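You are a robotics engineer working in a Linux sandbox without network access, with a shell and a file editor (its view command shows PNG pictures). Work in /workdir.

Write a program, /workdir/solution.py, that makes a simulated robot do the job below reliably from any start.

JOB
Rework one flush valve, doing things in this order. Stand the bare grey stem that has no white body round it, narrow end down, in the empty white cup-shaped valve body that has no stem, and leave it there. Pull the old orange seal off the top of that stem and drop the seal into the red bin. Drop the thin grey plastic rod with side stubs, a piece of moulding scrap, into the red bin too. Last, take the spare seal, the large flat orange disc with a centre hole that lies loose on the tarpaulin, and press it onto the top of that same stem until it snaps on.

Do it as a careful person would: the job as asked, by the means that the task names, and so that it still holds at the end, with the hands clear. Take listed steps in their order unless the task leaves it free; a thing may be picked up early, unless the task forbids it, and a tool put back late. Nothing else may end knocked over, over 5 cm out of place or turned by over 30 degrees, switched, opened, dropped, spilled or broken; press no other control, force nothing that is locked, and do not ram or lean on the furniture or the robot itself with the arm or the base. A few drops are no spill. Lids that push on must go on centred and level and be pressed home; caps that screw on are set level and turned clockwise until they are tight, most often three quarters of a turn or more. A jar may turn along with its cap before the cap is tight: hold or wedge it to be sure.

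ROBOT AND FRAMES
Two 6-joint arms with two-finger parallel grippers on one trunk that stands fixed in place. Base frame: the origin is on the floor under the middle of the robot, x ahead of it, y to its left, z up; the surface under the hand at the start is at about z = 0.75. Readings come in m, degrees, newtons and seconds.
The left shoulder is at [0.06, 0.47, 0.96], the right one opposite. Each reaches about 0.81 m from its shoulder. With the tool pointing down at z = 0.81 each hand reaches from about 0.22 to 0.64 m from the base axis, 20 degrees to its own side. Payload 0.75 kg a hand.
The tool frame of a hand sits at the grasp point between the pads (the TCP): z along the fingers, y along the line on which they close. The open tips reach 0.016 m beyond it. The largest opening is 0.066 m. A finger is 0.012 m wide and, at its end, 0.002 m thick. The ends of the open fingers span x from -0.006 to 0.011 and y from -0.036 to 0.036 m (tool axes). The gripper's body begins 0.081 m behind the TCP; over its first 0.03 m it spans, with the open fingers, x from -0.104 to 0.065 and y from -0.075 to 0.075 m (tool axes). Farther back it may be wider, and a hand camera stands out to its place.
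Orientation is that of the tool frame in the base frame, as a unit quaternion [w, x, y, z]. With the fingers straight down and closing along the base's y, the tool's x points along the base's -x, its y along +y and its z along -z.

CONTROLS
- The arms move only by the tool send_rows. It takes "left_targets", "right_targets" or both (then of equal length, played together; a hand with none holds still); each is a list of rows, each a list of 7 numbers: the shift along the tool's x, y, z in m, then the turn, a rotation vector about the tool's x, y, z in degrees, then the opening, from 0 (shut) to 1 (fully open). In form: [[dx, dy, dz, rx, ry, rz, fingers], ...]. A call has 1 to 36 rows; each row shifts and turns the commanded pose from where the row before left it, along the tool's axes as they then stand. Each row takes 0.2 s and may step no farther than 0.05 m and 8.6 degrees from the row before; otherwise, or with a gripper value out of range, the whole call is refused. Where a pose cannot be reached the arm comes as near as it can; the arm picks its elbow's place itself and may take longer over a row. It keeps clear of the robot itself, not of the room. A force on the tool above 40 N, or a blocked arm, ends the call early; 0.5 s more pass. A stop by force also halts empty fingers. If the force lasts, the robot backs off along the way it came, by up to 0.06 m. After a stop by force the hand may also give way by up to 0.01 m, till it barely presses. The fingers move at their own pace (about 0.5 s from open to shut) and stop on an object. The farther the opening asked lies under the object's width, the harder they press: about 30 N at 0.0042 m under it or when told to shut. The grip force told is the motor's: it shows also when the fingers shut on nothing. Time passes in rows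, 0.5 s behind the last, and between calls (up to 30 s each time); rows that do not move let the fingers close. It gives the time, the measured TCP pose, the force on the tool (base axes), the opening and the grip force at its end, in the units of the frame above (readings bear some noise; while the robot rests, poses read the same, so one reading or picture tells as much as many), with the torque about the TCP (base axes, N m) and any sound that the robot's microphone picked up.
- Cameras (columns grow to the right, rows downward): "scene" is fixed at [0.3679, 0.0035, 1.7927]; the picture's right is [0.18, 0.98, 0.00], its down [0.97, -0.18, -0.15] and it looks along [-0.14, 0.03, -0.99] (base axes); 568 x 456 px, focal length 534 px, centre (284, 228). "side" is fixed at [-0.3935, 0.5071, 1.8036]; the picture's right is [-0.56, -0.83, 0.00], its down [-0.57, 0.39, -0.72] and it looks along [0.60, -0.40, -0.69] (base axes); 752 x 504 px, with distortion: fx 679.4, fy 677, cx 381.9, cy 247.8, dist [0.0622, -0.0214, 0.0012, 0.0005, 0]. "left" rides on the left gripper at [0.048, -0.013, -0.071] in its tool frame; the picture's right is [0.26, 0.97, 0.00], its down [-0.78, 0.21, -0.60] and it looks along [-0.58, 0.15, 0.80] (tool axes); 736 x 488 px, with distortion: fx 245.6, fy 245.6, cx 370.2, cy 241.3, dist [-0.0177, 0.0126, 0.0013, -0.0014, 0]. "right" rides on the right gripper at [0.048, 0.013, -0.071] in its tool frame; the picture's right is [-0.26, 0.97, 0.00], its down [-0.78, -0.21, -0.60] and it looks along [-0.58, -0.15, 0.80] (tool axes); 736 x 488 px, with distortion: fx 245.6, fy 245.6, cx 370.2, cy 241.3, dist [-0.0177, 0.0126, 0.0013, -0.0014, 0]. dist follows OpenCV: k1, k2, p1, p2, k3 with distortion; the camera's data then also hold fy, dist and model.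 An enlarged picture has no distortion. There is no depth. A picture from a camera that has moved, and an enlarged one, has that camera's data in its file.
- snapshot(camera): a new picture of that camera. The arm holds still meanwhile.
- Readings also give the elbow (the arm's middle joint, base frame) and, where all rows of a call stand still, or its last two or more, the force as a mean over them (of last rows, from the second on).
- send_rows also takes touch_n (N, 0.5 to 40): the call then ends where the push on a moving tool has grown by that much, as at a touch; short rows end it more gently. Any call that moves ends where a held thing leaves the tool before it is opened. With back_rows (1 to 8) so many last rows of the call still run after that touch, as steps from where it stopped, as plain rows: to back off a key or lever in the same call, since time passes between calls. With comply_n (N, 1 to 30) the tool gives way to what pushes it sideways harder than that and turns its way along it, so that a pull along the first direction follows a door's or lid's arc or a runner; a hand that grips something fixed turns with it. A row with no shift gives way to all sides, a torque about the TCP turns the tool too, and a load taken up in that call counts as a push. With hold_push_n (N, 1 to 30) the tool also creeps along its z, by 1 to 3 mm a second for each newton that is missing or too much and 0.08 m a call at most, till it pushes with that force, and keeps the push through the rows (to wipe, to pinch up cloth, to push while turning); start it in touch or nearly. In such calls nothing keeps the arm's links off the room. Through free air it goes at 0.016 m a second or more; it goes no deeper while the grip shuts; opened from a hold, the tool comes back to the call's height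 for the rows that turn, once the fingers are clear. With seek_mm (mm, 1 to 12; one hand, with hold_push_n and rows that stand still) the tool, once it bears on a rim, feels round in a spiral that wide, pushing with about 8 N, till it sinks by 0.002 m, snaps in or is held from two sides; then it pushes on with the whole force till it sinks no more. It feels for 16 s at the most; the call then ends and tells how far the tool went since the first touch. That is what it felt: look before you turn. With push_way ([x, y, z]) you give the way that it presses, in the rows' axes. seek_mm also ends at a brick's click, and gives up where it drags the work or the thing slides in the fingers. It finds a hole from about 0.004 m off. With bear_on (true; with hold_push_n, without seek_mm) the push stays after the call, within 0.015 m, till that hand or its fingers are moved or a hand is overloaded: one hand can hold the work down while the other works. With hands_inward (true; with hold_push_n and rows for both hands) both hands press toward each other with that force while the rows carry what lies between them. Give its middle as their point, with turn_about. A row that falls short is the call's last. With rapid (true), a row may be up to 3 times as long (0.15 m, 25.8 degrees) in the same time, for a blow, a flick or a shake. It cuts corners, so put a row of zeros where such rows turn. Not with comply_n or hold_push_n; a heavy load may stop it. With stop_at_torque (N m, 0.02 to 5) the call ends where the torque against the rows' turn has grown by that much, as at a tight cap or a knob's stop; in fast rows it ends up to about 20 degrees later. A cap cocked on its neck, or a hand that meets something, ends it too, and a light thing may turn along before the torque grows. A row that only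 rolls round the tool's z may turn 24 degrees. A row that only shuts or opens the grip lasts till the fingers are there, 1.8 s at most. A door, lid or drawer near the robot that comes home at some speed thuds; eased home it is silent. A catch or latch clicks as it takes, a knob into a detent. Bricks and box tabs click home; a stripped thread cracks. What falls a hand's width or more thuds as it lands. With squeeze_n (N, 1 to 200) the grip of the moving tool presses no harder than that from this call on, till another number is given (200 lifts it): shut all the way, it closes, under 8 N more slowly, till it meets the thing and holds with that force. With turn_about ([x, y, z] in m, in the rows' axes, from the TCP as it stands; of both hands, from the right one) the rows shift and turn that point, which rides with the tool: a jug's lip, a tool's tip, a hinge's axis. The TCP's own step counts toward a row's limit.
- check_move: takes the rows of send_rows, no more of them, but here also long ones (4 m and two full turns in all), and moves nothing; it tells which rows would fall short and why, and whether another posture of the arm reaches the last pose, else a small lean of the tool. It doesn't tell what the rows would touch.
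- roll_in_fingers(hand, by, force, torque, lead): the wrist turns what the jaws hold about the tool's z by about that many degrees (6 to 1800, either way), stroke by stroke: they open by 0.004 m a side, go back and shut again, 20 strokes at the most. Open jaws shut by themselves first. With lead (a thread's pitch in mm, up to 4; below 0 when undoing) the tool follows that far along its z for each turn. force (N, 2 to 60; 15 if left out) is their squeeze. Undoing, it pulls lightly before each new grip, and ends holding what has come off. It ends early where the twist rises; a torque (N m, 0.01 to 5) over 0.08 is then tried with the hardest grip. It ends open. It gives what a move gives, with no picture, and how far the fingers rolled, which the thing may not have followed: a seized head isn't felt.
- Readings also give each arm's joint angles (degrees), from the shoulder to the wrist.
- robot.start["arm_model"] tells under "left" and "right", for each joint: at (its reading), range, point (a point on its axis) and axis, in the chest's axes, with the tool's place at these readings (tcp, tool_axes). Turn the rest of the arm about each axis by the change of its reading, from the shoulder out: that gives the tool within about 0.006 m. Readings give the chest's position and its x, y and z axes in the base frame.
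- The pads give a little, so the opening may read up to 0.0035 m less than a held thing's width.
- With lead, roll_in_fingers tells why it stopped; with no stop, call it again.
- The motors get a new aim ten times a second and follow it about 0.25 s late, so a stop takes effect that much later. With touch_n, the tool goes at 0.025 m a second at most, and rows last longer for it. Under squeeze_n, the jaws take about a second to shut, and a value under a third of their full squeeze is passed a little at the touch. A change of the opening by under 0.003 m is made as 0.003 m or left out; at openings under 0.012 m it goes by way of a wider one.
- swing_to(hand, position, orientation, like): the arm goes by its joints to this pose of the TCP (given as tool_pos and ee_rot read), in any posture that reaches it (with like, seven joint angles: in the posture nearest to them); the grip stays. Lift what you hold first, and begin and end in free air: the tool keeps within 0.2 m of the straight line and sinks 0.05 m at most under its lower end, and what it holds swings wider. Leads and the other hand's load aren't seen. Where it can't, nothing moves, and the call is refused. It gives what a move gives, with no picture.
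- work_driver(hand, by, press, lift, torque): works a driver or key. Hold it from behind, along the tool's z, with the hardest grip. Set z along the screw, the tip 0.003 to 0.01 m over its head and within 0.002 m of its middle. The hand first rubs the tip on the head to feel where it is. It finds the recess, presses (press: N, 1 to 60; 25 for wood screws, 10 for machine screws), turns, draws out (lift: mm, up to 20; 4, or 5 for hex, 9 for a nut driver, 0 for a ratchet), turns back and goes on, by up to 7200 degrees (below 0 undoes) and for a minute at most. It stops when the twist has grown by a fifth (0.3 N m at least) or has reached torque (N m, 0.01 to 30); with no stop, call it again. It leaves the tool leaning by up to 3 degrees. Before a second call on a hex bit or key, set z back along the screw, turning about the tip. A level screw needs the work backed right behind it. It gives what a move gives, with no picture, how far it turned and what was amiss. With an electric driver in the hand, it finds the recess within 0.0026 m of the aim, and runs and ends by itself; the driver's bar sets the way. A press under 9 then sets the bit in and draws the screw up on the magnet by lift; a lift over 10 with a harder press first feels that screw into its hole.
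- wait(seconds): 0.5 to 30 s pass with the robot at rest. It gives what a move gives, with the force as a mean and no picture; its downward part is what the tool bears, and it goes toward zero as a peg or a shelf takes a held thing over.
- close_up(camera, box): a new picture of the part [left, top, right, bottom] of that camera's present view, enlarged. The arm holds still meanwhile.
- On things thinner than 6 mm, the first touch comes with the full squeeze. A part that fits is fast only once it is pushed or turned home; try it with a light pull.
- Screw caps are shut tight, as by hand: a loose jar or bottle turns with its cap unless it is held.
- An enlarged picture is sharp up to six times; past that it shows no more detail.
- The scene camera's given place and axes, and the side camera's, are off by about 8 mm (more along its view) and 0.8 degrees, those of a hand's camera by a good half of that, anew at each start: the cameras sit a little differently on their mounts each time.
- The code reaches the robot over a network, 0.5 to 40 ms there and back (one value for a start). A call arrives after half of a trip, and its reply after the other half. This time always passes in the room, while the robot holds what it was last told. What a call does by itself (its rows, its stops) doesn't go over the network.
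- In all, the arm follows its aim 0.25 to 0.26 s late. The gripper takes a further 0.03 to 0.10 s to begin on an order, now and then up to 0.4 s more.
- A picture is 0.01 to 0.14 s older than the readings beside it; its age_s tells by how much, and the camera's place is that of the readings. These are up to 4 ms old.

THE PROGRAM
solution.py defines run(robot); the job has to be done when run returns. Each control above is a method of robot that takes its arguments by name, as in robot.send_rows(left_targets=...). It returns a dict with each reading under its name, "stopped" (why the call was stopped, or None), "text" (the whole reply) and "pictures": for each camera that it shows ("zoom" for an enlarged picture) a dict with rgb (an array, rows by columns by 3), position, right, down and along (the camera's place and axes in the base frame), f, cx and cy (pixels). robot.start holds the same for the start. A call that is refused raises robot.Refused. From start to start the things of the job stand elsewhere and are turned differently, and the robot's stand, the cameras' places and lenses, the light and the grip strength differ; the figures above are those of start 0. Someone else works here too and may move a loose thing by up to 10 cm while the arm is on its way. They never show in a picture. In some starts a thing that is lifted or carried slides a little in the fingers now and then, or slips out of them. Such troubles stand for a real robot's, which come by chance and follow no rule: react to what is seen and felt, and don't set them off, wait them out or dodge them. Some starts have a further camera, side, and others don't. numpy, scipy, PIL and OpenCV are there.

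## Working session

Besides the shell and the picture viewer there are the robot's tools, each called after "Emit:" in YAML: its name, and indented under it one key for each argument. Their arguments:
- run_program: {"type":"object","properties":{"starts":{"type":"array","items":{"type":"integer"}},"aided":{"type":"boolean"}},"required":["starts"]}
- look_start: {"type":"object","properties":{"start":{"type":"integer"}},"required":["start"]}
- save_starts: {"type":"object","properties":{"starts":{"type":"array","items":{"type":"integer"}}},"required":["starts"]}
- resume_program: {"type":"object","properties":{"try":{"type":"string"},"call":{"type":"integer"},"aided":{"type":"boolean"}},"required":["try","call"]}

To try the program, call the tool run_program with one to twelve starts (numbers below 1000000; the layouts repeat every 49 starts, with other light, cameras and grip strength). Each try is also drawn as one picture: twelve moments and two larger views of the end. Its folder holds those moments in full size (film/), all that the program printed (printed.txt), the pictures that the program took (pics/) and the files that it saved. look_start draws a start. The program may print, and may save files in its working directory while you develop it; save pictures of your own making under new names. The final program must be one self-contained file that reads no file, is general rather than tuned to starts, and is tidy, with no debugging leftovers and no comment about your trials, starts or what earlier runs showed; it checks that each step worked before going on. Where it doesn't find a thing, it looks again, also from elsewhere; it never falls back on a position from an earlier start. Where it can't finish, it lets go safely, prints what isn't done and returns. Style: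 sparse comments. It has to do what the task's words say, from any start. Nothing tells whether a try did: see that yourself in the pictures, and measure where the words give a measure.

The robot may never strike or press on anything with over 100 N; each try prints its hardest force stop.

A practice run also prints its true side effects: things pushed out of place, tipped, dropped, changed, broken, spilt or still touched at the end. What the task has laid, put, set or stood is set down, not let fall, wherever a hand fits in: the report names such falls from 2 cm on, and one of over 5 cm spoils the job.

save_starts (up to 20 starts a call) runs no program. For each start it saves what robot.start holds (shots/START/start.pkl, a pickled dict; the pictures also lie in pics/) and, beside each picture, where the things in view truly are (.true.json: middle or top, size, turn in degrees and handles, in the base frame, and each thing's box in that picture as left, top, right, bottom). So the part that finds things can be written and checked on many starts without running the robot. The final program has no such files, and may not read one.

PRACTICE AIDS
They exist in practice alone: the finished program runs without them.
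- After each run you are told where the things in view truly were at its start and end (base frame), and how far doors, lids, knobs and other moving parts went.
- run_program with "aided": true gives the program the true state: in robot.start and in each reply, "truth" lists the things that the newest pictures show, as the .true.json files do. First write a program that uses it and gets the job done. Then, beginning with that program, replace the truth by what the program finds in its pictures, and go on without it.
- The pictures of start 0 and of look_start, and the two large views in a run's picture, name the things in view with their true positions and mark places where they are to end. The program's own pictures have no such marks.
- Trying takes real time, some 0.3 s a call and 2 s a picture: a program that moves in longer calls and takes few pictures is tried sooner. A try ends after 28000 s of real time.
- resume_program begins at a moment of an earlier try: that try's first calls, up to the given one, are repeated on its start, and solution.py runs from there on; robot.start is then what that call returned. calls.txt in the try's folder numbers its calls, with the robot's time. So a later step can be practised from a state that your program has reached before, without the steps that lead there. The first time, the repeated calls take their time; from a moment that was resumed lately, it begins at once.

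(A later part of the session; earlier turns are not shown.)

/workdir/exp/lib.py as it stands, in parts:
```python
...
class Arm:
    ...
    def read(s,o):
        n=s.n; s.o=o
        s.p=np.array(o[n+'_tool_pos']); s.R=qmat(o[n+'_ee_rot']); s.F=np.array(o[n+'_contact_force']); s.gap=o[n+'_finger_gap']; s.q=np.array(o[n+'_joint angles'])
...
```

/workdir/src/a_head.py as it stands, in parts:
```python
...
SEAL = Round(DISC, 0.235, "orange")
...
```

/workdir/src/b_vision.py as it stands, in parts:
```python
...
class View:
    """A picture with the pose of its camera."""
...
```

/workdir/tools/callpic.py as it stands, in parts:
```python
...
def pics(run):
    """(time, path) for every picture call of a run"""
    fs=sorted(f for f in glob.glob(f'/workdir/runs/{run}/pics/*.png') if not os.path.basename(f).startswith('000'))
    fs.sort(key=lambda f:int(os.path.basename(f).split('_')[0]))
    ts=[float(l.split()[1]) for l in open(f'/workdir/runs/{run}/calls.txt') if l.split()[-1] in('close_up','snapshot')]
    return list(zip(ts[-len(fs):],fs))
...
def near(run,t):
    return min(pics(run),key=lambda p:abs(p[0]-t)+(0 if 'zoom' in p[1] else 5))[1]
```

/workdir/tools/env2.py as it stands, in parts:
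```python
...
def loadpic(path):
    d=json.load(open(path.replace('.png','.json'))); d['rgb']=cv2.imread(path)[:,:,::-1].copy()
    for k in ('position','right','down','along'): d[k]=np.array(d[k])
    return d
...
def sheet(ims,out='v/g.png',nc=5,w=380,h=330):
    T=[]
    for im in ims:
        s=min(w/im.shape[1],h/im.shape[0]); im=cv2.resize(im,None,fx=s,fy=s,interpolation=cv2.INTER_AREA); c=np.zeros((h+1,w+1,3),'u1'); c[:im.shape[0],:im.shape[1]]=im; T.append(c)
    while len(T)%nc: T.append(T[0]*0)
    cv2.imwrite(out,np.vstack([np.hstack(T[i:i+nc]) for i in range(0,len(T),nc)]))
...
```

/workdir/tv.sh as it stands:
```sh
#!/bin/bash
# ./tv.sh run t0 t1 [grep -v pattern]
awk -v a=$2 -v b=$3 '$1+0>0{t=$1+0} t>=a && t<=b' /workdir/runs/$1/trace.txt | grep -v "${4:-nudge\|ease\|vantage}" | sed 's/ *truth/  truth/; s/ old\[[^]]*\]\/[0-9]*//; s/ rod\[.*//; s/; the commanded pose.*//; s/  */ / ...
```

```bash
cd /workdir && ./tv.sh 045_start1150 310 479 "nudge\|ease\|vantage\|track\|FLANGE" | head -60; echo; ./tv.sh 045_start1143 330 490 "nudge\|ease\|vantage\|track\|FLANGE" | head -60
```

```text
 330.1 TEXT call 361 heard: thud
 330.1 L fingers 1 0.0656 [ 0.4183 -0.147 0.9325] F [-11.5 18.7 0.9]
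== bin_sprue done at call 364, 335 s
 335.2 L glance spare[0.622 0.1972 0.752 ]
 335.2 L glance bare stem[0.4565 0.2123 0.962 ]
 335.2 L grasp clear 0.034 cost 0.93 gap 0.066 z [ 0.1919 -0.2831 -0.9397] y [0.8278 0.5611 0. ] entry [-50. 86.6 272.2]
 346.5 L locate SPARE [0.5957 0.1953 0.7526] d [-26.3 -1.9 0.6] n [-2. -1.2] fit 1.00
 351.5 L locate SPARE [0.5972 0.1937 0.7526] d [ 1.5 -1.6 0. ] n [-0.2 0.7] fit 0.98
 354.0 L locate SPARE [0.5966 0.1939 0.7525] d [-0.6 0.2 -0.1] n [-0.3 0.1] fit 0.93
 361.6 L bear at [ 0.7 -1.2 0.7] free 5.6 F [-20.7 7.1 11.1] off [ -2.5 13.9 -30.4]
 367.6 L fingers 0 0.0556 [0.5964 0.1939 0.7692] F [ 19.6 -10.5 0.6]
 381.5 L locate SEAL [0.5577 0.2932 1.0701] d [ 2. -3.3 0.5] n [0.5 0.6] fit 0.88
 384.1 L locate SEAL [0.4567 0.2258 1.0676] d [-0.1 0. 0.1] n [-0.7 3.2] fit 0.90
 393.7 L locate SEAL [0.4403 0.2092 0.9996] d [-0. 0. 0.] n [0. 0.] fit 0.88
 peg None
Trouble: the peg is not seen under the seal.
 395.5 L recovered at call 432 load spare
 395.5 L locate SEAL [0.4387 0.2123 1.0568] d [ 0. 0. -0.] n [ 0.3 -0.2] fit 0.91
 399.8 L glance bare stem[0.4565 0.2122 0.962 ]
 399.8 L locate SEAL [0.3066 0.4393 1.132 ] d [-0.1 -0. 0.1] n [14.2 1.6] fit 0.89
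 404.5 L locate SEAL [0.4476 0.2326 1.0792] d [ 0.1 -0. -0. ] n [0.5 2.9] fit 0.91
 414.2 L locate SEAL [0.4401 0.2087 0.9999] d [ 0. 0. -0.] n [-0. 0.] fit 0.88
 peg None
Trouble: the peg is not seen under the seal.
 416.0 L recovered at call 453 load spare
 416.0 L locate SEAL [0.4386 0.2114 1.0572] d [-0. 0. 0.] n [ 0.2 -0.3] fit 0.89
 420.2 L glance bare stem[0.44 0.2227 0.962 ]
 420.2 L locate SEAL [0.307 0.4385 1.1314] d [-0. 0. -0.] n [14.2 1.4] fit 0.90
 425.8 L locate SEAL [0.4478 0.2313 1.0801] d [ 0. -0. 0.] n [0.2 3.1] fit 0.91
 444.4 L locate SEAL [0.4417 0.2082 1.0025] d [-0.1 0. 0.1] n [-0.7 0.4] fit 0.88
 peg None
Trouble: the peg is not seen under the seal.
 446.2 L recovered at call 487 load spare
 446.2 L locate SEAL [0.4404 0.2106 1.0564] d [ 0.1 -0. -0. ] n [ 0.5 -0.7] fit 0.92
 450.4 L glance bare stem[0.4399 0.2227 0.962 ]
 450.4 L locate SEAL [0.3061 0.4384 1.1313] d [-0.1 -0. 0.1] n [14.2 1.6] fit 0.87
 455.9 L locate SEAL [0.447 0.2326 1.0793] d [ 0.1 -0.1 -0.1] n [0.4 3.1] fit 0.91
 472.9 L locate SEAL [0.4397 0.2096 1.0008] d [-0.1 0. 0.1] n [-0.1 0.1] fit 0.88
 peg None
Trouble: the peg is not seen under the seal.
 474.7 L recovered at call 519 load spare
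 474.7 L locate SEAL [0.4383 0.212 1.0571] d [ 0. -0. -0.] n [ 0.7 -0.6] fit 0.91
 478.3 TEXT call 521 heard: thud, thud
 478.3 TEXT call 521 stopped in row 12 (left hand): the held thing left the tool
Trouble: the left arm was stopped: stopped in row 12 (left hand): the held thing left the tool

 335.9 TEXT call 380 heard: thud
 335.9 L fingers 1 0.0659 [ 0.409 -0.1428 0.9355] F [-3.3 6.8 2.6]
== bin_sprue done at call 383, 341 s
 341.1 L glance spare[0.6094 0.2092 0.752 ]
 341.1 L glance bare stem[0.4505 0.2343 0.962 ]
 341.1 L grasp clear 0.025 cost 0.61 gap 0.066 z [ 0.0869 -0.2438 -0.9659] y [0.942 0.3356 0. ] entry [-50. 86.6 272.5]
 352.1 L locate SPARE [0.5991 0.1974 0.7509] d [-10.4 -11.8 -1.1] n [-1.2 0.4] fit 1.00
 357.7 L locate SPARE [0.6001 0.1979 0.7504] d [ 1. 0.5 -0.5] n [-0.1 -0.1] fit 1.00
 361.0 L locate SPARE [0.5994 0.1985 0.7504] d [-0.7 0.6 0. ] n [-0.3 0.8] fit 0.98
 373.1 L bear at [ 1.5 -0.5 0.5] free 4 F [-27.2 13.1 10. ] off [ -3.6 10.8 -26. ]
 378.8 L fingers 0 0.0562 [0.6002 0.1971 0.7667] F [11.7 -5.9 -0.4]
 392.8 L locate SEAL [0.5346 0.3101 1.074 ] d [-0. 0.9 0.2] n [-1. 0.6] fit 0.83
 395.8 L locate SEAL [0.444 0.1788 1.0636] d [-0.1 0. -0.1] n [-1.1 1.3] fit 0.93
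 408.6 L locate SEAL [0.4495 0.2235 0.996 ] d [ 0. 0. -0.] n [-0.1 0.3] fit 0.92
 peg [-1. -1.5 -9.6]
 418.5 L locate SEAL [0.4483 0.2225 0.9916] d [-0. 0. 0.] n [ 0.1 -0.1] fit 0.94
 peg [-0.1 -0.5 -5.3]
 422.4 L bear at [ 1.7 -1.4 -0.3] free 4 F [12. -6.7 13.3] off [ -2.5 -0.3 -19.5]
 422.4 L locate SEAL [0.4501 0.2206 0.9893] d [-0. -0. 0.] n [-0.8 0.3] fit 0.95
 peg [-0.4 0.3 -3.2]
 436.6 L locate SEAL [0.4479 0.2194 0.9886] d [0. 0. 0.1] n [ 5.7 -3.1] fit 0.92
 444.4 L locate SEAL [0.4482 0.2221 0.9918] d [ 0. -0. -0.] n [ 0.3 -0.2] fit 0.91
 peg [ 1.1 -2.3 -5.8]
 454.3 L bear at [ 2.6 -0.3 -0.1] free 4 F [ 4.1 -2. 10.7] off [ -1.5 0.6 -23.9]
 454.3 L locate SEAL [0.4519 0.2194 0.9892] d [ 0. -0. -0.] n [-0.6 0.5] fit 0.91
 peg None
 468.5 L locate SEAL [0.4513 0.2172 0.9888] d [-0.1 0. 0.5] n [ 8.9 -4.8] fit 0.91
 480.6 L locate SEAL [0.4494 0.2199 0.9925] d [ 0.1 -0. -0. ] n [ 0.4 -0.1] fit 0.92
 peg None
Trouble: the peg is not seen under the seal.
 482.4 L recovered at call 565 load spare
 482.4 L locate SEAL [0.4483 0.2215 1.0535] d [-0. -0. 0.] n [-0.3 -0.1] fit 0.84
 486.6 L glance bare stem[0.4514 0.2328 0.962 ]
 486.6 L locate SEAL [0.3007 0.4378 1.1267] d [-0.1 0. 0. ] n [29. -1.7] fit 0.96
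```

```bash
cd /workdir && ./tv.sh 045_start1133 300 510 "nudge\|ease\|vantage\|track" | head -70; echo;  ./tv.sh 045_start1131 250 510 "nudge\|ease\|vantage\|track\|FLANGE\|peg" | head -60
```

```text
 309.8 L bear at [-0.4 1.2 0.8] free 5.2 F [-14. 8.6 12.9] off [ -0.9 6.6 -21.8]
 314.9 L fingers 0 0.0559 [0.5022 0.1994 0.7675] F [-5.6 5. 0. ]
 327.9 L locate SEAL [0.4847 0.274 1.075 ] d [0.1 1.3 0.5] n [-1.7 0.6] fit 0.92
 329.9 L locate FLANGE [0.3499 0.2087 0.9642] d [-2.4 -2.9 1.3] n [-1.1 -1.7] fit 0.87
 329.9 L locate SEAL [0.4067 0.2341 1.0621] d [ 0.1 -0. 0. ] n [1.7 3.3] fit 0.93
 336.2 L locate FLANGE NONE [0.3499 0.2087 0.9642]
 336.2 L locate FLANGE [0.3449 0.2132 0.9611] d [-5. 4.4 -3.1] n [0. 0.] fit 0.57
 340.8 L locate FLANGE NONE [0.3449 0.2132 0.9611]
Trouble: the stem has moved.
 342.5 L recovered at call 393 load spare
 342.5 L locate SEAL [0.3702 0.2158 1.0586] d [-0. -0. -0.] n [0.2 0.2] fit 0.93
 346.5 L glance bare stem[0.3564 0.2263 0.962 ]
 346.5 L locate SEAL [0.307 0.4391 1.1321] d [-0.1 0. 0.1] n [-6.7 3.7] fit 0.89
 350.9 L locate FLANGE [0.3509 0.2078 0.9639] d [-1.4 -3.9 0.9] n [ 0.5 -0.4] fit 0.83
 350.9 L locate SEAL [0.4016 0.2378 1.0725] d [ 0.1 -0.1 0. ] n [-1.3 2.8] fit 0.92
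 356.8 L locate FLANGE [0.3467 0.2148 0.9611] d [-4.1 7. -2.7] n [1.2 1.7] fit 0.67
 360.9 L locate FLANGE NONE [0.3467 0.2148 0.9611]
Trouble: the stem has moved.
 362.6 L recovered at call 413 load spare
 362.6 L locate SEAL [0.3721 0.2187 1.0578] d [ 0. -0. -0.1] n [ 0. -0.] fit 0.93
 366.6 L glance bare stem[0.3564 0.2263 0.962 ]
 366.6 L locate SEAL [0.307 0.4388 1.1322] d [-0.1 0. 0.1] n [-6.4 3.6] fit 0.89
 370.9 L locate FLANGE [0.351 0.208 0.9641] d [-1.3 -3.6 1.2] n [-1.2 -1.6] fit 0.83
 370.9 L locate SEAL [0.4015 0.2363 1.072 ] d [ 0.1 -0.1 -0. ] n [0.4 4.2] fit 0.92
 372.8 TEXT call 421 heard: thud
 372.8 TEXT call 421 stopped in row 2 (left hand): the held thing left the tool
Trouble: the left arm was stopped: stopped in row 2 (left hand): the held thing left the tool
 374.5 L fingers 1 0.0658 [0.3972 0.2211 1.0786] F [-2.9 2.4 -3.5]
 374.5 L recovered at call 422 load None
 375.6 L glance spare[0.4081 0.232 0.752 ]
 377.8 L glance bare stem[0.3564 0.2263 0.962 ]
 377.8 L grasp clear -0.009 cost 0.51 gap 0.066 z [-0.0979 -0.1434 -0.9848] y [-0.8257 0.5641 0. ] entry [ 0. 0. 273.9]
Trouble: there is no room to take the spare.
 379.6 L fingers 1 0.0658 [0.3071 0.4328 1.1449] F [ 5.7 -2.7 3.4]
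 379.6 L recovered at call 427 load None
 386.4 L glance spare[0.4137 0.2313 0.752 ]
 388.0 L glance bare stem[0.3562 0.2263 0.962 ]
 388.0 L grasp clear -0.006 cost 0.51 gap 0.066 z [-0.0971 -0.144 -0.9848] y [-0.829 0.5593 0. ] entry [ 0. 0. 273.9]
Trouble: there is no room to take the spare.
 389.9 L fingers 1 0.0658 [0.3015 0.4337 1.1442] F [-7.9 0.7 -7.1]
 389.9 L recovered at call 436 load None
 393.5 L glance spare[0.4149 0.232 0.752 ]
 395.2 L glance bare stem[0.3562 0.2263 0.962 ]
 395.2 L grasp clear -0.004 cost 0.51 gap 0.066 z [-0.0967 -0.1442 -0.9848] y [-0.8307 0.5568 0. ] entry [ 0. 0. 273.9]
Trouble: there is no room to take the spare.
 397.1 L fingers 1 0.0658 [0.3019 0.4346 1.1446] F [-8.3 -0.5 -8.4]
 397.1 L recovered at call 443 load None
 398.7 L glance spare[0.4147 0.2309 0.752 ]
 400.4 L glance bare stem[0.3562 0.2263 0.962 ]
 400.4 L grasp clear -0.005 cost 0.51 gap 0.066 z [-0.097 -0.144 -0.9848] y [-0.8294 0.5587 0. ] entry [ 0. 0. 273.9]
Trouble: there is no room to take the spare.
 402.3 L fingers 1 0.0658 [0.3027 0.4336 1.1461] F [-7.5 0.7 -7.6]
 402.3 L recovered at call 448 load None
 405.5 L glance spare[0.425 0.2591 0.752 ]
 405.5 L glance bare stem[0.3564 0.2263 0.962 ]
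 405.5 L grasp clear 0.009 cost 1.49 gap 0.066 z [-0.0001 -0.4226 -0.9063] y [ 1. -0.0002 0. ] entry [ 0. 0. 272.1]
 417.9 L locate SPARE [0.4216 0.2517 0.7545] d [-3.3 -7.4 2.5] n [0.4 0.7] fit 0.98
 421.7 L locate SPARE [0.4223 0.2549 0.754 ] d [ 0.7 3.2 -0.6] n [0.2 0. ] fit 0.95
 423.9 L locate SPARE [0.4232 0.2566 0.7536] d [ 0.9 1.7 -0.4] n [ 0. -0.2] fit 0.93
 431.2 L bear at [-0.4 -0.7 1. ] free 6.1 F [ 2.2 0.4 11.2] off [-3.7 4.7 -9.7]
 434.2 L fingers 0 0.0565 [0.4218 0.2586 0.7709] F [ 0.9 -2.7 0.7]
 449.7 L locate SEAL [0.4265 0.2606 1.0621] d [-1.3 1.4 0.5] n [-0.1 0.5] fit 0.77
 452.7 L locate FLANGE [0.3528 0.2158 0.9642] d [0.5 4.1 1.3] n [2.9 1.6] fit 0.94
 452.7 L locate SEAL [0.3398 0.1985 1.0539] d [ 0. -0. -0.4] n [-2.2 -2.7] fit 0.82
 455.9 L locate FLANGE [0.352 0.2176 0.9647] d [-0.8 1.9 0.5] n [0. 0.3] fit 0.85
 459.1 L locate FLANGE [0.3552 0.2163 0.9635] d [ 3.2 -1.3 -1.2] n [0. 0.] fit 0.53
 460.9 L locate SEAL [0.3546 0.2162 0.9969] d [-0.1 0.2 0.2] n [0.7 0.3] fit 0.82
 peg None
Trouble: the peg is not seen under the seal.
 462.4 L recovered at call 520 load spare

 254.7 L bear at [ 1. -0.8 -2.2] free 5.4 F [-7.9 9.1 12.9] off [ -3.2 14.7 -23.6]
 259.1 L fingers 0 0.005 [0.3418 0.1425 0.7636] F [ 10.3 -12.2 0.3]
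 281.2 TEXT call 330 heard: thud
 281.2 L fingers 1 0.0658 [ 0.2945 -0.0937 0.9557] F [-5.3 11.8 -0.4]
== bin_sprue done at call 333, 286 s
 286.0 L glance spare[0.4917 0.2441 0.752 ]
 286.0 L glance bare stem[0.3433 0.274 0.962 ]
 286.0 L grasp clear 0.026 cost 0.41 gap 0.066 z [-0.1466 -0.093 -0.9848] y [-0.5357 0.8444 0. ] entry [ 0. 0. 273.9]
 295.8 L locate SPARE [0.5035 0.2523 0.7487] d [11.8 8.1 -3.3] n [-1. 0.4] fit 1.00
 300.2 L locate SPARE [0.5007 0.2515 0.7482] d [-2.8 -0.8 -0.5] n [-0.4 -0.3] fit 1.00
 302.4 L locate SPARE [0.5003 0.2513 0.7481] d [-0.4 -0.2 -0.1] n [0.1 0.3] fit 1.00
 309.0 L bear at [-0.1 0.3 1.3] free 5.8 F [-22. 10.5 12.3] off [ -1.8 3.4 -22.7]
 314.1 L fingers 0 0.0559 [0.501 0.2541 0.7635] F [ 1.6 -1.3 0.5]
 317.4 TEXT call 371 stopped in row 2 (left hand): the held thing left the tool
Trouble: the left arm was stopped: stopped in row 2 (left hand): the held thing left the tool
 332.5 L fingers 1 0.066 [0.4928 0.2456 1.0496] F [-21.8 11. -10. ]
 332.5 L recovered at call 385 load None
 335.2 L glance spare[0.4897 0.2451 0.752 ]
 335.2 L glance bare stem[0.3433 0.274 0.962 ]
 335.2 L grasp clear 0.026 cost 0.41 gap 0.066 z [-0.1467 -0.093 -0.9848] y [-0.5355 0.8445 0. ] entry [ 0. 0. 273.9]
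 345.7 L locate SPARE [0.5006 0.2536 0.7483] d [10.9 8.5 -3.7] n [ 0.2 -0.1] fit 1.00
 350.5 L locate SPARE [0.4989 0.2526 0.7484] d [-1.7 -1. 0.1] n [-0.1 0. ] fit 1.00
 352.7 L locate SPARE [0.4984 0.2521 0.7485] d [-0.5 -0.4 0. ] n [0. 0.2] fit 1.00
 358.5 L bear at [-0.5 0.7 0.7] free 5.5 F [-1.5 0.9 10.9] off [-1.3 1. -9.8]
 362.9 L fingers 0 0.0558 [0.4997 0.2544 0.7634] F [ 1.5 -0.7 0.4]
 368.1 TEXT call 426 stopped in row 3 (left hand): the held thing left the tool
Trouble: the left arm was stopped: stopped in row 3 (left hand): the held thing left the tool
 383.5 L fingers 1 0.066 [0.4908 0.2468 1.0437] F [-25.5 13.4 -12.7]
 383.5 L recovered at call 442 load None
 386.2 L glance spare[0.4794 0.2532 0.752 ]
 386.2 L glance bare stem[0.3433 0.274 0.962 ]
 386.2 L grasp clear 0.023 cost 0.36 gap 0.066 z [-0.1655 -0.0527 -0.9848] y [-0.3036 0.9528 0. ] entry [ 0. 0. 273.9]
 395.9 L locate SPARE [0.5011 0.2492 0.7498] d [21.6 -3.9 -2.2] n [ 0.3 -0.1] fit 1.00
 400.4 L locate SPARE [0.4996 0.2489 0.7485] d [-1.4 -0.4 -1.4] n [-0.4 -0.1] fit 1.00
 403.0 L locate SPARE [0.4985 0.2486 0.7491] d [-1.1 -0.3 0.7] n [-0.1 0.1] fit 1.00
 408.8 L bear at [-0.7 0.3 0.4] free 5.1 F [ 6.7 -2.6 13.8] off [ -2.6 0.8 -10.5]
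 413.2 L fingers 0 0.0564 [0.4996 0.2497 0.7636] F [10.2 -5.3 0.7]
 426.5 L locate SEAL [0.4576 0.2634 1.0665] d [-1.7 0.4 -0.2] n [-2. 0.8] fit 0.93
 429.1 L locate SEAL [0.4191 0.2699 1.0487] d [ 0.1 0. -0. ] n [2.2 0. ] fit 0.94
 439.7 L locate SEAL [0.3606 0.2797 0.9961] d [-0. 0. -0.] n [-0.4 0.2] fit 0.90
 451.4 L locate SEAL [0.3617 0.2784 0.9935] d [-0. 0. -0.] n [-0.2 0.4] fit 0.91
 454.5 L bear at [ 0.4 0.3 -0.7] free 4 F [12. -9.3 14.1] off [-0.1 0.4 -3.9]
 454.5 L locate SEAL [0.361 0.28 0.989] d [-0. -0. 0.] n [-0.2 0.1] fit 0.92
 462.6 L locate SEAL [0.3594 0.2808 0.9883] d [-0. 0. 0.1] n [ 6.6 -3.4] fit 0.92
 467.1 L locate SEAL [0.3605 0.28 0.993 ] d [ 0. -0. 0.1] n [ 0. -0.1] fit 0.94
 471.7 L bear at [-0.1 -0.3 0. ] free 4 F [10.8 -8.7 12.3] off [-0.6 0.6 -3.7]
 471.7 L locate SEAL [0.3611 0.2792 0.9891] d [-0. 0. 0.] n [-0.4 0.4] fit 0.94
 479.9 L locate SEAL [0.3599 0.2806 0.9883] d [-0.1 -0. 0.1] n [ 6.4 -2.6] fit 0.96
 484.3 L locate SEAL [0.3606 0.2802 0.9921] d [0. 0. 0.1] n [-0.5 0.1] fit 0.95
 491.9 L bear at [ 2.7 -2.2 -3.1] free 4 F [ 6.4 -4.6 12.8] off [-1.2 0.3 -8.5]
 491.9 L locate SEAL [0.3637 0.2769 0.986 ] d [-0. 0. 0.] n [-1. 0.5] fit 0.93
 sunk
 494.8 TEXT call 591 heard: snap
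 497.1 L fingers 1 0.066 [0.3612 0.279 0.9975] F [-3.9 2.7 -0.7]
 501.1 L let go
 502.6 L locate SEAL [0.3599 0.2798 0.9844] d [-0.6 0.1 -0.3] n [-1.4 0.4] fit 1.00
 502.6 L locate CUP [0.3607 0.2807 0.8679] d [0.9 0.9 0.5] n [0. 0.] fit 0.59
== fit_spare done at call 602, 503 s
Done.
```

```bash
cd /workdir && grep -l "left the tool" runs/*/trace.txt runs/*/printed.txt 2>/dev/null | cut -d/ -f2 | sort -u | tr '\n' ' '; echo; ls runs/045_start1150/film; sed -n 515,524p runs/045_start1150/calls.txt | cut -c1-200; cat tools/callpic.py
```

```text
030_start1000 030_start983 032_start983 033_start983 036_start983 038_start983 039_start983 041_start983 045_start1131 045_start1133 045_start1150 045_start1161 
00_0s.png
01_39s.png
02_87s.png
03_126s.png
04_197s.png
05_274s.png
06_328s.png
07_374s.png
08_443s.png
09_511s.png
10_630s.png
11_735s.png
515 471.5 s send_rows
516 472.2 s send_rows
517 472.9 s send_rows
518 473.0 s close_up
519 474.7 s send_rows
520 474.7 s close_up
521 478.3 s send_rows
522 480.0 s send_rows
523 481.2 s send_rows
524 481.2 s snapshot
import sys,glob,os
def pics(run):
    """(time, path) for every picture call of a run"""
    fs=sorted(f for f in glob.glob(f'/workdir/runs/{run}/pics/*.png') if not os.path.basename(f).startswith('000'))
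    fs.sort(key=lambda f:int(os.path.basename(f).split('_')[0]))
    ts=[float(l.split()[1]) for l in open(f'/workdir/runs/{run}/calls.txt') if l.split()[-1] in('close_up','snapshot')]
    return list(zip(ts[-len(fs):],fs))
def at(run,t): return [f for tt,f in pics(run) if abs(tt-t)<.06]
if __name__=='__main__':
    out=[]
    for a in sys.argv[1:]:
        if '_' in a: run=a
        else: out+=at(run,float(a))
    print(*out)
def near(run,t):
    return min(pics(run),key=lambda p:abs(p[0]-t)+(0 if 'zoom' in p[1] else 5))[1]
```

View /workdir/runs/045_start1150/film.png

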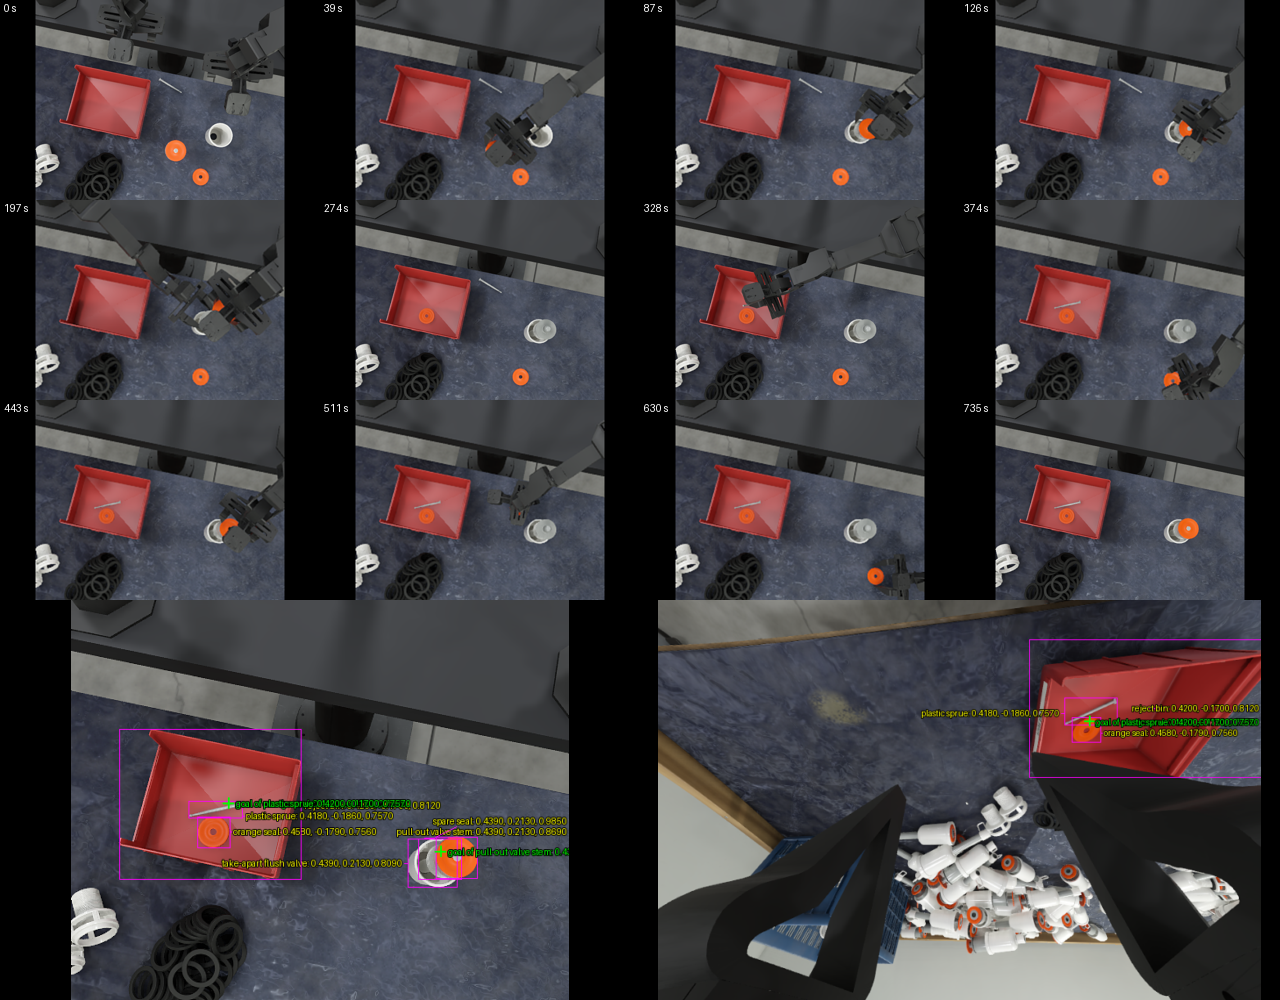

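```bash
cd /workdir && cat > tools/state.py <<'E'
from tools.env2 import *
import base64,zlib,re
def state(path):
    g={}; exec(open(path).read(),g); import types
    return pickle.loads(zlib.decompress(base64.b64decode(g['RESUME'][2])))
E
python3 - <<'E'
from tools.state import *
from tools.callpic import pics
for r in sorted(glob.glob('runs/04[2345]_*'))+sorted(glob.glob('runs/030_*')):
    run=os.path.basename(r)
    if not os.path.exists(r+'/state_bin_sprue.txt'): continue
    st=state(r+'/state_bin_sprue.txt'); m=st['left']['mount']; t0=st['readings']['time']
    T=[l for l in open(r+'/trace.txt') if re.match(r' *\d+\.\d',l) and float(l.split()[0])>t0]
    P=pics(run); out=[]; new=False
    for l in T:
        t=float(l.split()[0])
        if 'fingers 0' in l: new=True
        if 'left the tool' in l: out.append(f'FELL@{t:.0f}')
        if new and 'locate SEAL [' in l:
            new=False
            f=[p for tt,p in P if abs(tt-t)<.35 and 'zoom' in p][-1]
            d=loadpic(f); v=View(d)
            # zoom axes relative to the whole camera unknown -> use the run's own numbers
            out.append(f'look@{t:.0f}')
    fs=sorted(glob.glob(r+'/state_call*.txt'),key=lambda p:int(re.findall(r'\d+',p)[-1]))
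    hs=[]
    for p in fs+glob.glob(r+'/state_fit_spare.txt'):
        s=state(p)
        if s['readings']['time']>t0 and s['held'] is not None: hs.append(f"{s['readings']['time']:.0f}:{np.round(s['held'].offset*1e3,1)}/{np.degrees(np.arctan2(s['held'].axis[0],-s['held'].axis[2])):.0f},{np.degrees(np.arcsin(s['held'].axis[1])):.0f}")
    print(run[-4:],out,*hs[:4],sep='  ')
E
```

```text
1065  ['look@378']  432:[-1.8  0.1 15.3]/7,1
1070  ['look@358']  517:[ 1.   0.1 14. ]/13,1
1071  ['look@332']  407:[-1.7  0.1 15.6]/-2,1
1073  ['look@340']  405:[-0.2 -0.  14. ]/-3,1
1074  ['look@330']  385:[ 0.4  0.1 14.4]/1,0
1077  ['look@543']  603:[-0.   0.1 14.3]/-2,0
1080  ['look@365']  410:[-0.   0.4 15.9]/11,0
1083  ['look@396']  433:[-3.5  0.2 15.1]/7,0
1087  ['look@283']  348:[-1.4  0.1 14.6]/3,-0
1091  ['look@337']  393:[-2.7  0.  14.3]/7,0
1093  ['look@322']  494:[-1.3  0.2 14. ]/11,1  552:[-1.3  0.2 13.9]/11,1
1097  ['look@342']  372:[-0.2  0.1 15. ]/11,0
1103  ['look@283']  303:[ 2.5  0.1 14.6]/1,0  376:[ 2.5  0.1 14.6]/1,0
1126  ['look@326']  379:[-0.8  0.2 15.3]/6,0
1127  ['look@352']  382:[-2.4  0.1 14.7]/7,0
1128  ['look@340']  453:[ 1.7  0.  13.8]/-7,1
1130  ['look@302']  337:[ 2.4  0.  14.8]/1,0
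1131  ['FELL@317', 'FELL@368', 'look@426']  332:[-0.8 -2.2 15.5]/10,1  384:[-0.4 -1.3 15.1]/10,0  503:[ 0.2  0.1 14.5]/-5,2
1133  ['look@328', 'FELL@373', 'look@450']  342:[ 1.8  0.2 14.9]/1,0  363:[ 1.8  0.2 14.9]/1,0  374:[ 1.8  0.2 14.9]/1,0  380:[ 1.8  0.2 14.9]/1,0
1135  ['look@379']  403:[ 6.8  0.  14.7]/-15,0  448:[ 8.5  0.2 14.1]/-15,0
1143  ['look@393']  482:[ 6.4  0.1 14.6]/-36,0  506:[ 6.4  0.1 14.6]/-36,0  529:[ 6.3  0.1 14.6]/-36,0  544:[ 6.4  0.  14.5]/-36,0
1150  ['look@382', 'FELL@478', 'look@526', 'look@693']  396:[ 2.   0.1 16.5]/-20,1  416:[ 1.9  0.1 16.5]/-20,1  446:[ 2.   0.1 16.5]/-20,1  475:[ 2.   0.1 16.5]/-20,1
1154  ['look@377']  392:[ 5.   0.2 15.8]/-20,0  412:[ 5.   0.2 15.8]/-20,0  433:[ 5.   0.2 15.8]/-20,0  453:[ 5.   0.2 15.8]/-20,0
1161  ['look@391', 'FELL@397', 'look@451', 'FELL@529', 'look@569']  399:[ 0.6  0.  14.3]/1,-0  475:[ 3.2  0.  16.6]/-24,-0  504:[ 5.3  0.  18.5]/-28,-0  524:[ 5.3  0.  18.6]/-28,-0
1164  ['look@362']  416:[ 6.6  0.1 14.7]/-9,-0Traceback (most recent call last):
  File "<stdin>", line 15, in <module>
IndexError: list index out of range
```

```bash
cd /workdir && ./tv.sh 045_start1134 20 175 "nudge\|vantage" | head -70
```

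```text
 20.6 L locate SEAL [0.4273 0.0735 0.9841] d [12.7 -6.6 -0.9] n [0. 0.6] fit 1.00
 24.6 L track [0.4205 0.081 1.0332] err [ 1.1 -1. -0. ] off [ 1.1 -0.1 -2.2] F [-15.6 16.8 -9.1]
 24.6 L locate SEAL [0.4288 0.0757 0.9839] d [ 1.5 2.2 -0.3] n [-0.3 0. ] fit 0.98
 28.5 L track [0.426 0.0787 1.0107] err [ 0.4 0.1 -0. ] off [ 1.3 -2.3 -2.1] F [-14.3 17.1 -7.4]
 28.5 L locate SEAL [0.4289 0.0763 0.9837] d [ 0.1 0.6 -0.1] n [-0. 0.1] fit 0.97
 32.1 L track [0.4308 0.0741 0.9845] err [0.2 0.5 0.2] off [ 0.9 -0.1 -7.8] F [ 0.4 -1.6 6.1]
 33.6 L fingers 0 0.0545 [0.4315 0.0743 0.9845] F [ 0. -1.4 8.2]
 41.2 L locate CUP [0.3403 0.2177 0.8671] d [-8. 3.5 -0.7] n [ 0.7 -1.1] fit 0.92
 43.6 L locate SEAL [0.3434 0.2167 1.1372] d [0.6 0.2 0.3] n [-0.1 0.1] fit 0.88
 44.6 L track [0.3505 0.2123 1.1253] err [ 1.1 -1.4 6.1] off [ 1.5 0.6 -8.8] F [ 3. -0.4 6.6]
 54.8 L track [0.3505 0.2123 1.0253] err [ 0.5 1.4 -1.2] off [ 3. -2.4 -1.1] F [-10.6 10.9 -6.7]
 62.8 L bear at [ 1.9 -1.4 0.1] free 8.1 F [ 6.1 -6.2 17. ] off [ -1.6 3.3 -11.3]
 63.5 L ease [0.3513 0.2117 0.9854] F [-2.9 2. 1.5]
 65.0 L fingers 1 0.0655 [0.3515 0.2129 0.9851] F [ 1. -0.8 3.1]
 65.0 L locate SEAL [0.3456 0.2147 0.9851] d [-3.6 -0. 0.5] n [0. 0.] fit 0.88
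 66.5 L track [0.3498 0.211 0.9851] err [-0.6 -0.2 -0.2] off [-0.2 0.4 -3.9] F [-1. 2.3 0.7]
 66.5 L locate SEAL [0.3466 0.2148 0.9852] d [1. 0.1 0. ] n [0. 0.] fit 0.88
 68.0 L track [0.3501 0.2118 0.9849] err [-0.5 -0.3 -0.4] off [ 1.1 1.7 -3.5] F [-3.3 2.1 0.5]
 68.0 L locate SEAL [0.3469 0.2153 0.9849] d [ 0.3 0.4 -0.3] n [0. 0.] fit 0.84
 71.0 L track [0.3487 0.2137 0.9922] err [ 0.7 -0.2 1.8] off [ 2.2 0.5 10.4] F [ 4.5 -4.6 -3.7]
 71.0 L locate SEAL [0.3468 0.2151 0.9852] d [-0.1 -0.2 0.3] n [0. 0.] fit 0.90
 76.1 L track [0.3475 0.2145 1.0017] err [0.7 0.3 0.9] off [-0.8 1.9 -0.3] F [ 7.1 -9.7 4.5]
 76.1 L locate SEAL [0.3467 0.215 0.985 ] d [-0.1 -0.1 -0.1] n [0. 0.] fit 0.98
 79.9 L track [0.3433 0.2191 1.0367] err [-0. -0.2 0.5] off [0.8 1.2 9.9] F [ 1.2 -0.6 -10.8]
 79.9 L let go
 81.6 L locate SEAL [0.3468 0.214 0.9849] d [-1.4 -0.1 0.1] n [1. 0.5] fit 0.91
 81.6 L locate CUP [0.3489 0.213 0.8682] d [ 2.1 -1. 0.3] n [0. 0.] fit 0.58
== stand_stem done at call 99, 82 s
 83.6 L glance bin[ 0.3045 -0.1715 0.75 ]
 83.6 L glance spare[0.4821 0.199 0.752 ] sprue[0.2226 0.0969 0.753 ]
 86.3 L locate SEAL [0.3466 0.2131 0.9843] d [-0.2 -0.9 -0.6] n [-0.2 0.1] fit 0.91
 86.3 L locate CUP [0.3473 0.214 0.8677] d [0.7 0.9 0.4] n [0. 0.] fit 0.58
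 89.1 L locate SEAL [0.3469 0.2131 0.9851] d [0.3 0. 0.8] n [ 0.3 -0.3] fit 0.94
 92.0 L track [0.3413 0.2124 1.0348] err [ 1.6 -0.1 1.4] off [ 0.6 1.6 -8.1] F [-0.6 -2.1 7.1]
 92.0 L locate SEAL [0.3469 0.2138 0.9847] d [-0. 0.7 -0.3] n [-0.2 -0.2] fit 0.97
 93.8 L track [0.3452 0.2136 1.0118] err [-0. -0.2 0.5] off [-0.6 2.7 -7. ] F [ 0.6 -2.1 7.3]
 93.8 L locate SEAL [0.3469 0.214 0.9849] d [-0. 0.2 0.2] n [0.1 0.2] fit 0.98
 96.7 L track [0.3485 0.2142 0.9933] err [ 0.7 -0.3 1.9] off [ 0.3 1.3 -8.6] F [ 1.4 -2.8 6.7]
 98.2 L fingers 0 0.0563 [0.3494 0.214 0.995 ] F [-4.6 4. 3.5]
 104.7 L track [0.3494 0.214 0.998 ] err [ 0.3 -0.5 -0.5] off [ 1.9 -0.8 7. ] F [ 2.9 -2.6 -2.8]
 117.0 L track [0.3529 0.1929 0.9975] err [-0.7 -0.8 0.1] off [-2. 2.5 8. ] F [ 12.1 -13. 2.1]
 117.0 L locate SEAL [0.3507 0.1923 0.9927] d [1. 0.2 5.2] n [-0.3 -7.4] fit 0.97
 122.0 L track [0.3533 0.2223 0.9976] err [-0.1 -1.4 1.7] off [0.6 5.2 1.6] F [ 9.7 -14.1 5.5]
 125.0 L bear at [0.3 1. 2.8] free 5.5 F [ 4.5 -6.6 9.8] off [-0.1 2.8 -6.2]
 125.7 L ease [0.3528 0.2226 0.9992] F [-1.7 0.1 -0.3]
 127.2 L fingers 1 0.0661 [0.3515 0.2246 0.9992] F [-4.6 3.3 -2. ]
 129.6 TEXT call 161 heard: thud
 131.0 L track [0.3472 0.2239 1.0338] err [ 0.3 -0.5 -1.1] off [-0.2 0.2 13.1] F [ 1.1 0.2 -9.3]
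 131.0 L let go
 133.9 L locate SEAL NONE [0.3509 0.2227 0.9843]
 145.4 L glance stemNone
Trouble: the stem can't be found.
 145.4 L ease [0.2929 0.5486 1.1696] F [ -7.8 -3.6 -11. ]
 146.8 L fingers 1 0.0661 [0.2936 0.5497 1.17 ] F [ -8. -4.5 -10.6]
 146.8 L recovered at call 180 load None
 148.3 L glance bin[ 0.3044 -0.1717 0.75 ]
 148.3 L glance spare[0.4822 0.1989 0.752 ] sprue[0.2226 0.097 0.753 ]
 150.8 L locate SEAL NONE [0.3509 0.2227 0.9843]
 162.4 L glance stemNone
Trouble: the stem can't be found.
 162.4 L ease [0.2929 0.5486 1.1681] F [ -8.5 -3.4 -10.2]
 163.8 L fingers 1 0.0661 [0.2938 0.5502 1.168 ] F [-8.1 -5.3 -9.5]
 163.8 L recovered at call 199 load None
 165.3 L glance bin[ 0.3199 -0.1691 0.75 ]
 165.3 L glance spare[0.4821 0.199 0.752 ] sprue[0.2224 0.0968 0.753 ]
 168.2 L locate SEAL NONE [0.3509 0.2227 0.9843]
```

View /workdir/runs/045_start1134/film.png

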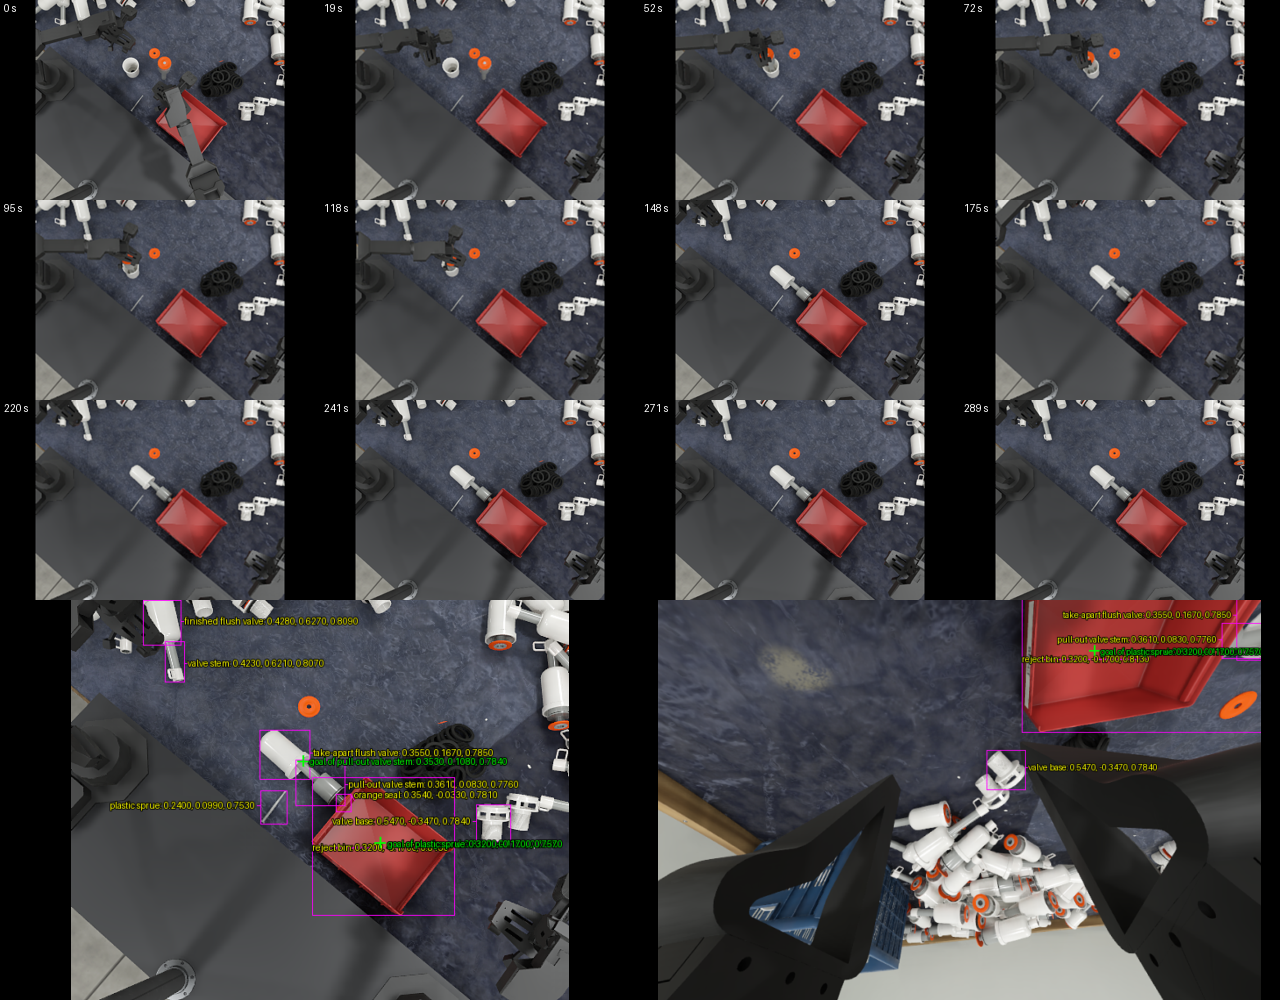

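```bash
cd /workdir && python3 - <<'E'
from tools.env2 import *
from tools.callpic import *
r='045_start1134'
ims=[cv2.imread(near(r,t)) for t in (93.8,117.0)]
f=cv2.imread(sorted(glob.glob(f'runs/{r}/film/*118s.png'))[0]); print(f.shape)
g=cv2.imread(sorted(glob.glob(f'runs/{r}/film/*95s.png'))[0])
h,w=f.shape[:2]
c=lambda f:cv2.resize(f[int(.15*h):int(.5*h),int(.22*w):int(.55*w)],None,fx=3,fy=3,interpolation=cv2.INTER_CUBIC)
sheet(ims+[c(g),c(f)],'v/g.png',nc=2,w=620,h=480)
E
sed -n 108,165p runs/045_start1134/calls.txt | awk '{printf "%s ",$2}'
```

```text
(400, 640, 3)
90.1 91.0 92.0 92.0 93.0 93.8 93.8 94.5 95.3 96.0 96.7 98.2 98.9 99.7 100.4 101.1 101.8 102.5 103.2 104.0 104.7 105.4 106.1 106.8 107.6 108.5 109.3 110.0 111.2 111.9 112.6 113.4 114.1 114.8 115.5 116.2 117.0 117.0 117.7 118.5 119.2 119.9 120.6 121.3 122.0 122.8 123.5 124.3 125.0 125.7 127.2 128.0 128.9 129.6 130.3 131.0 131.7 133.9 
```

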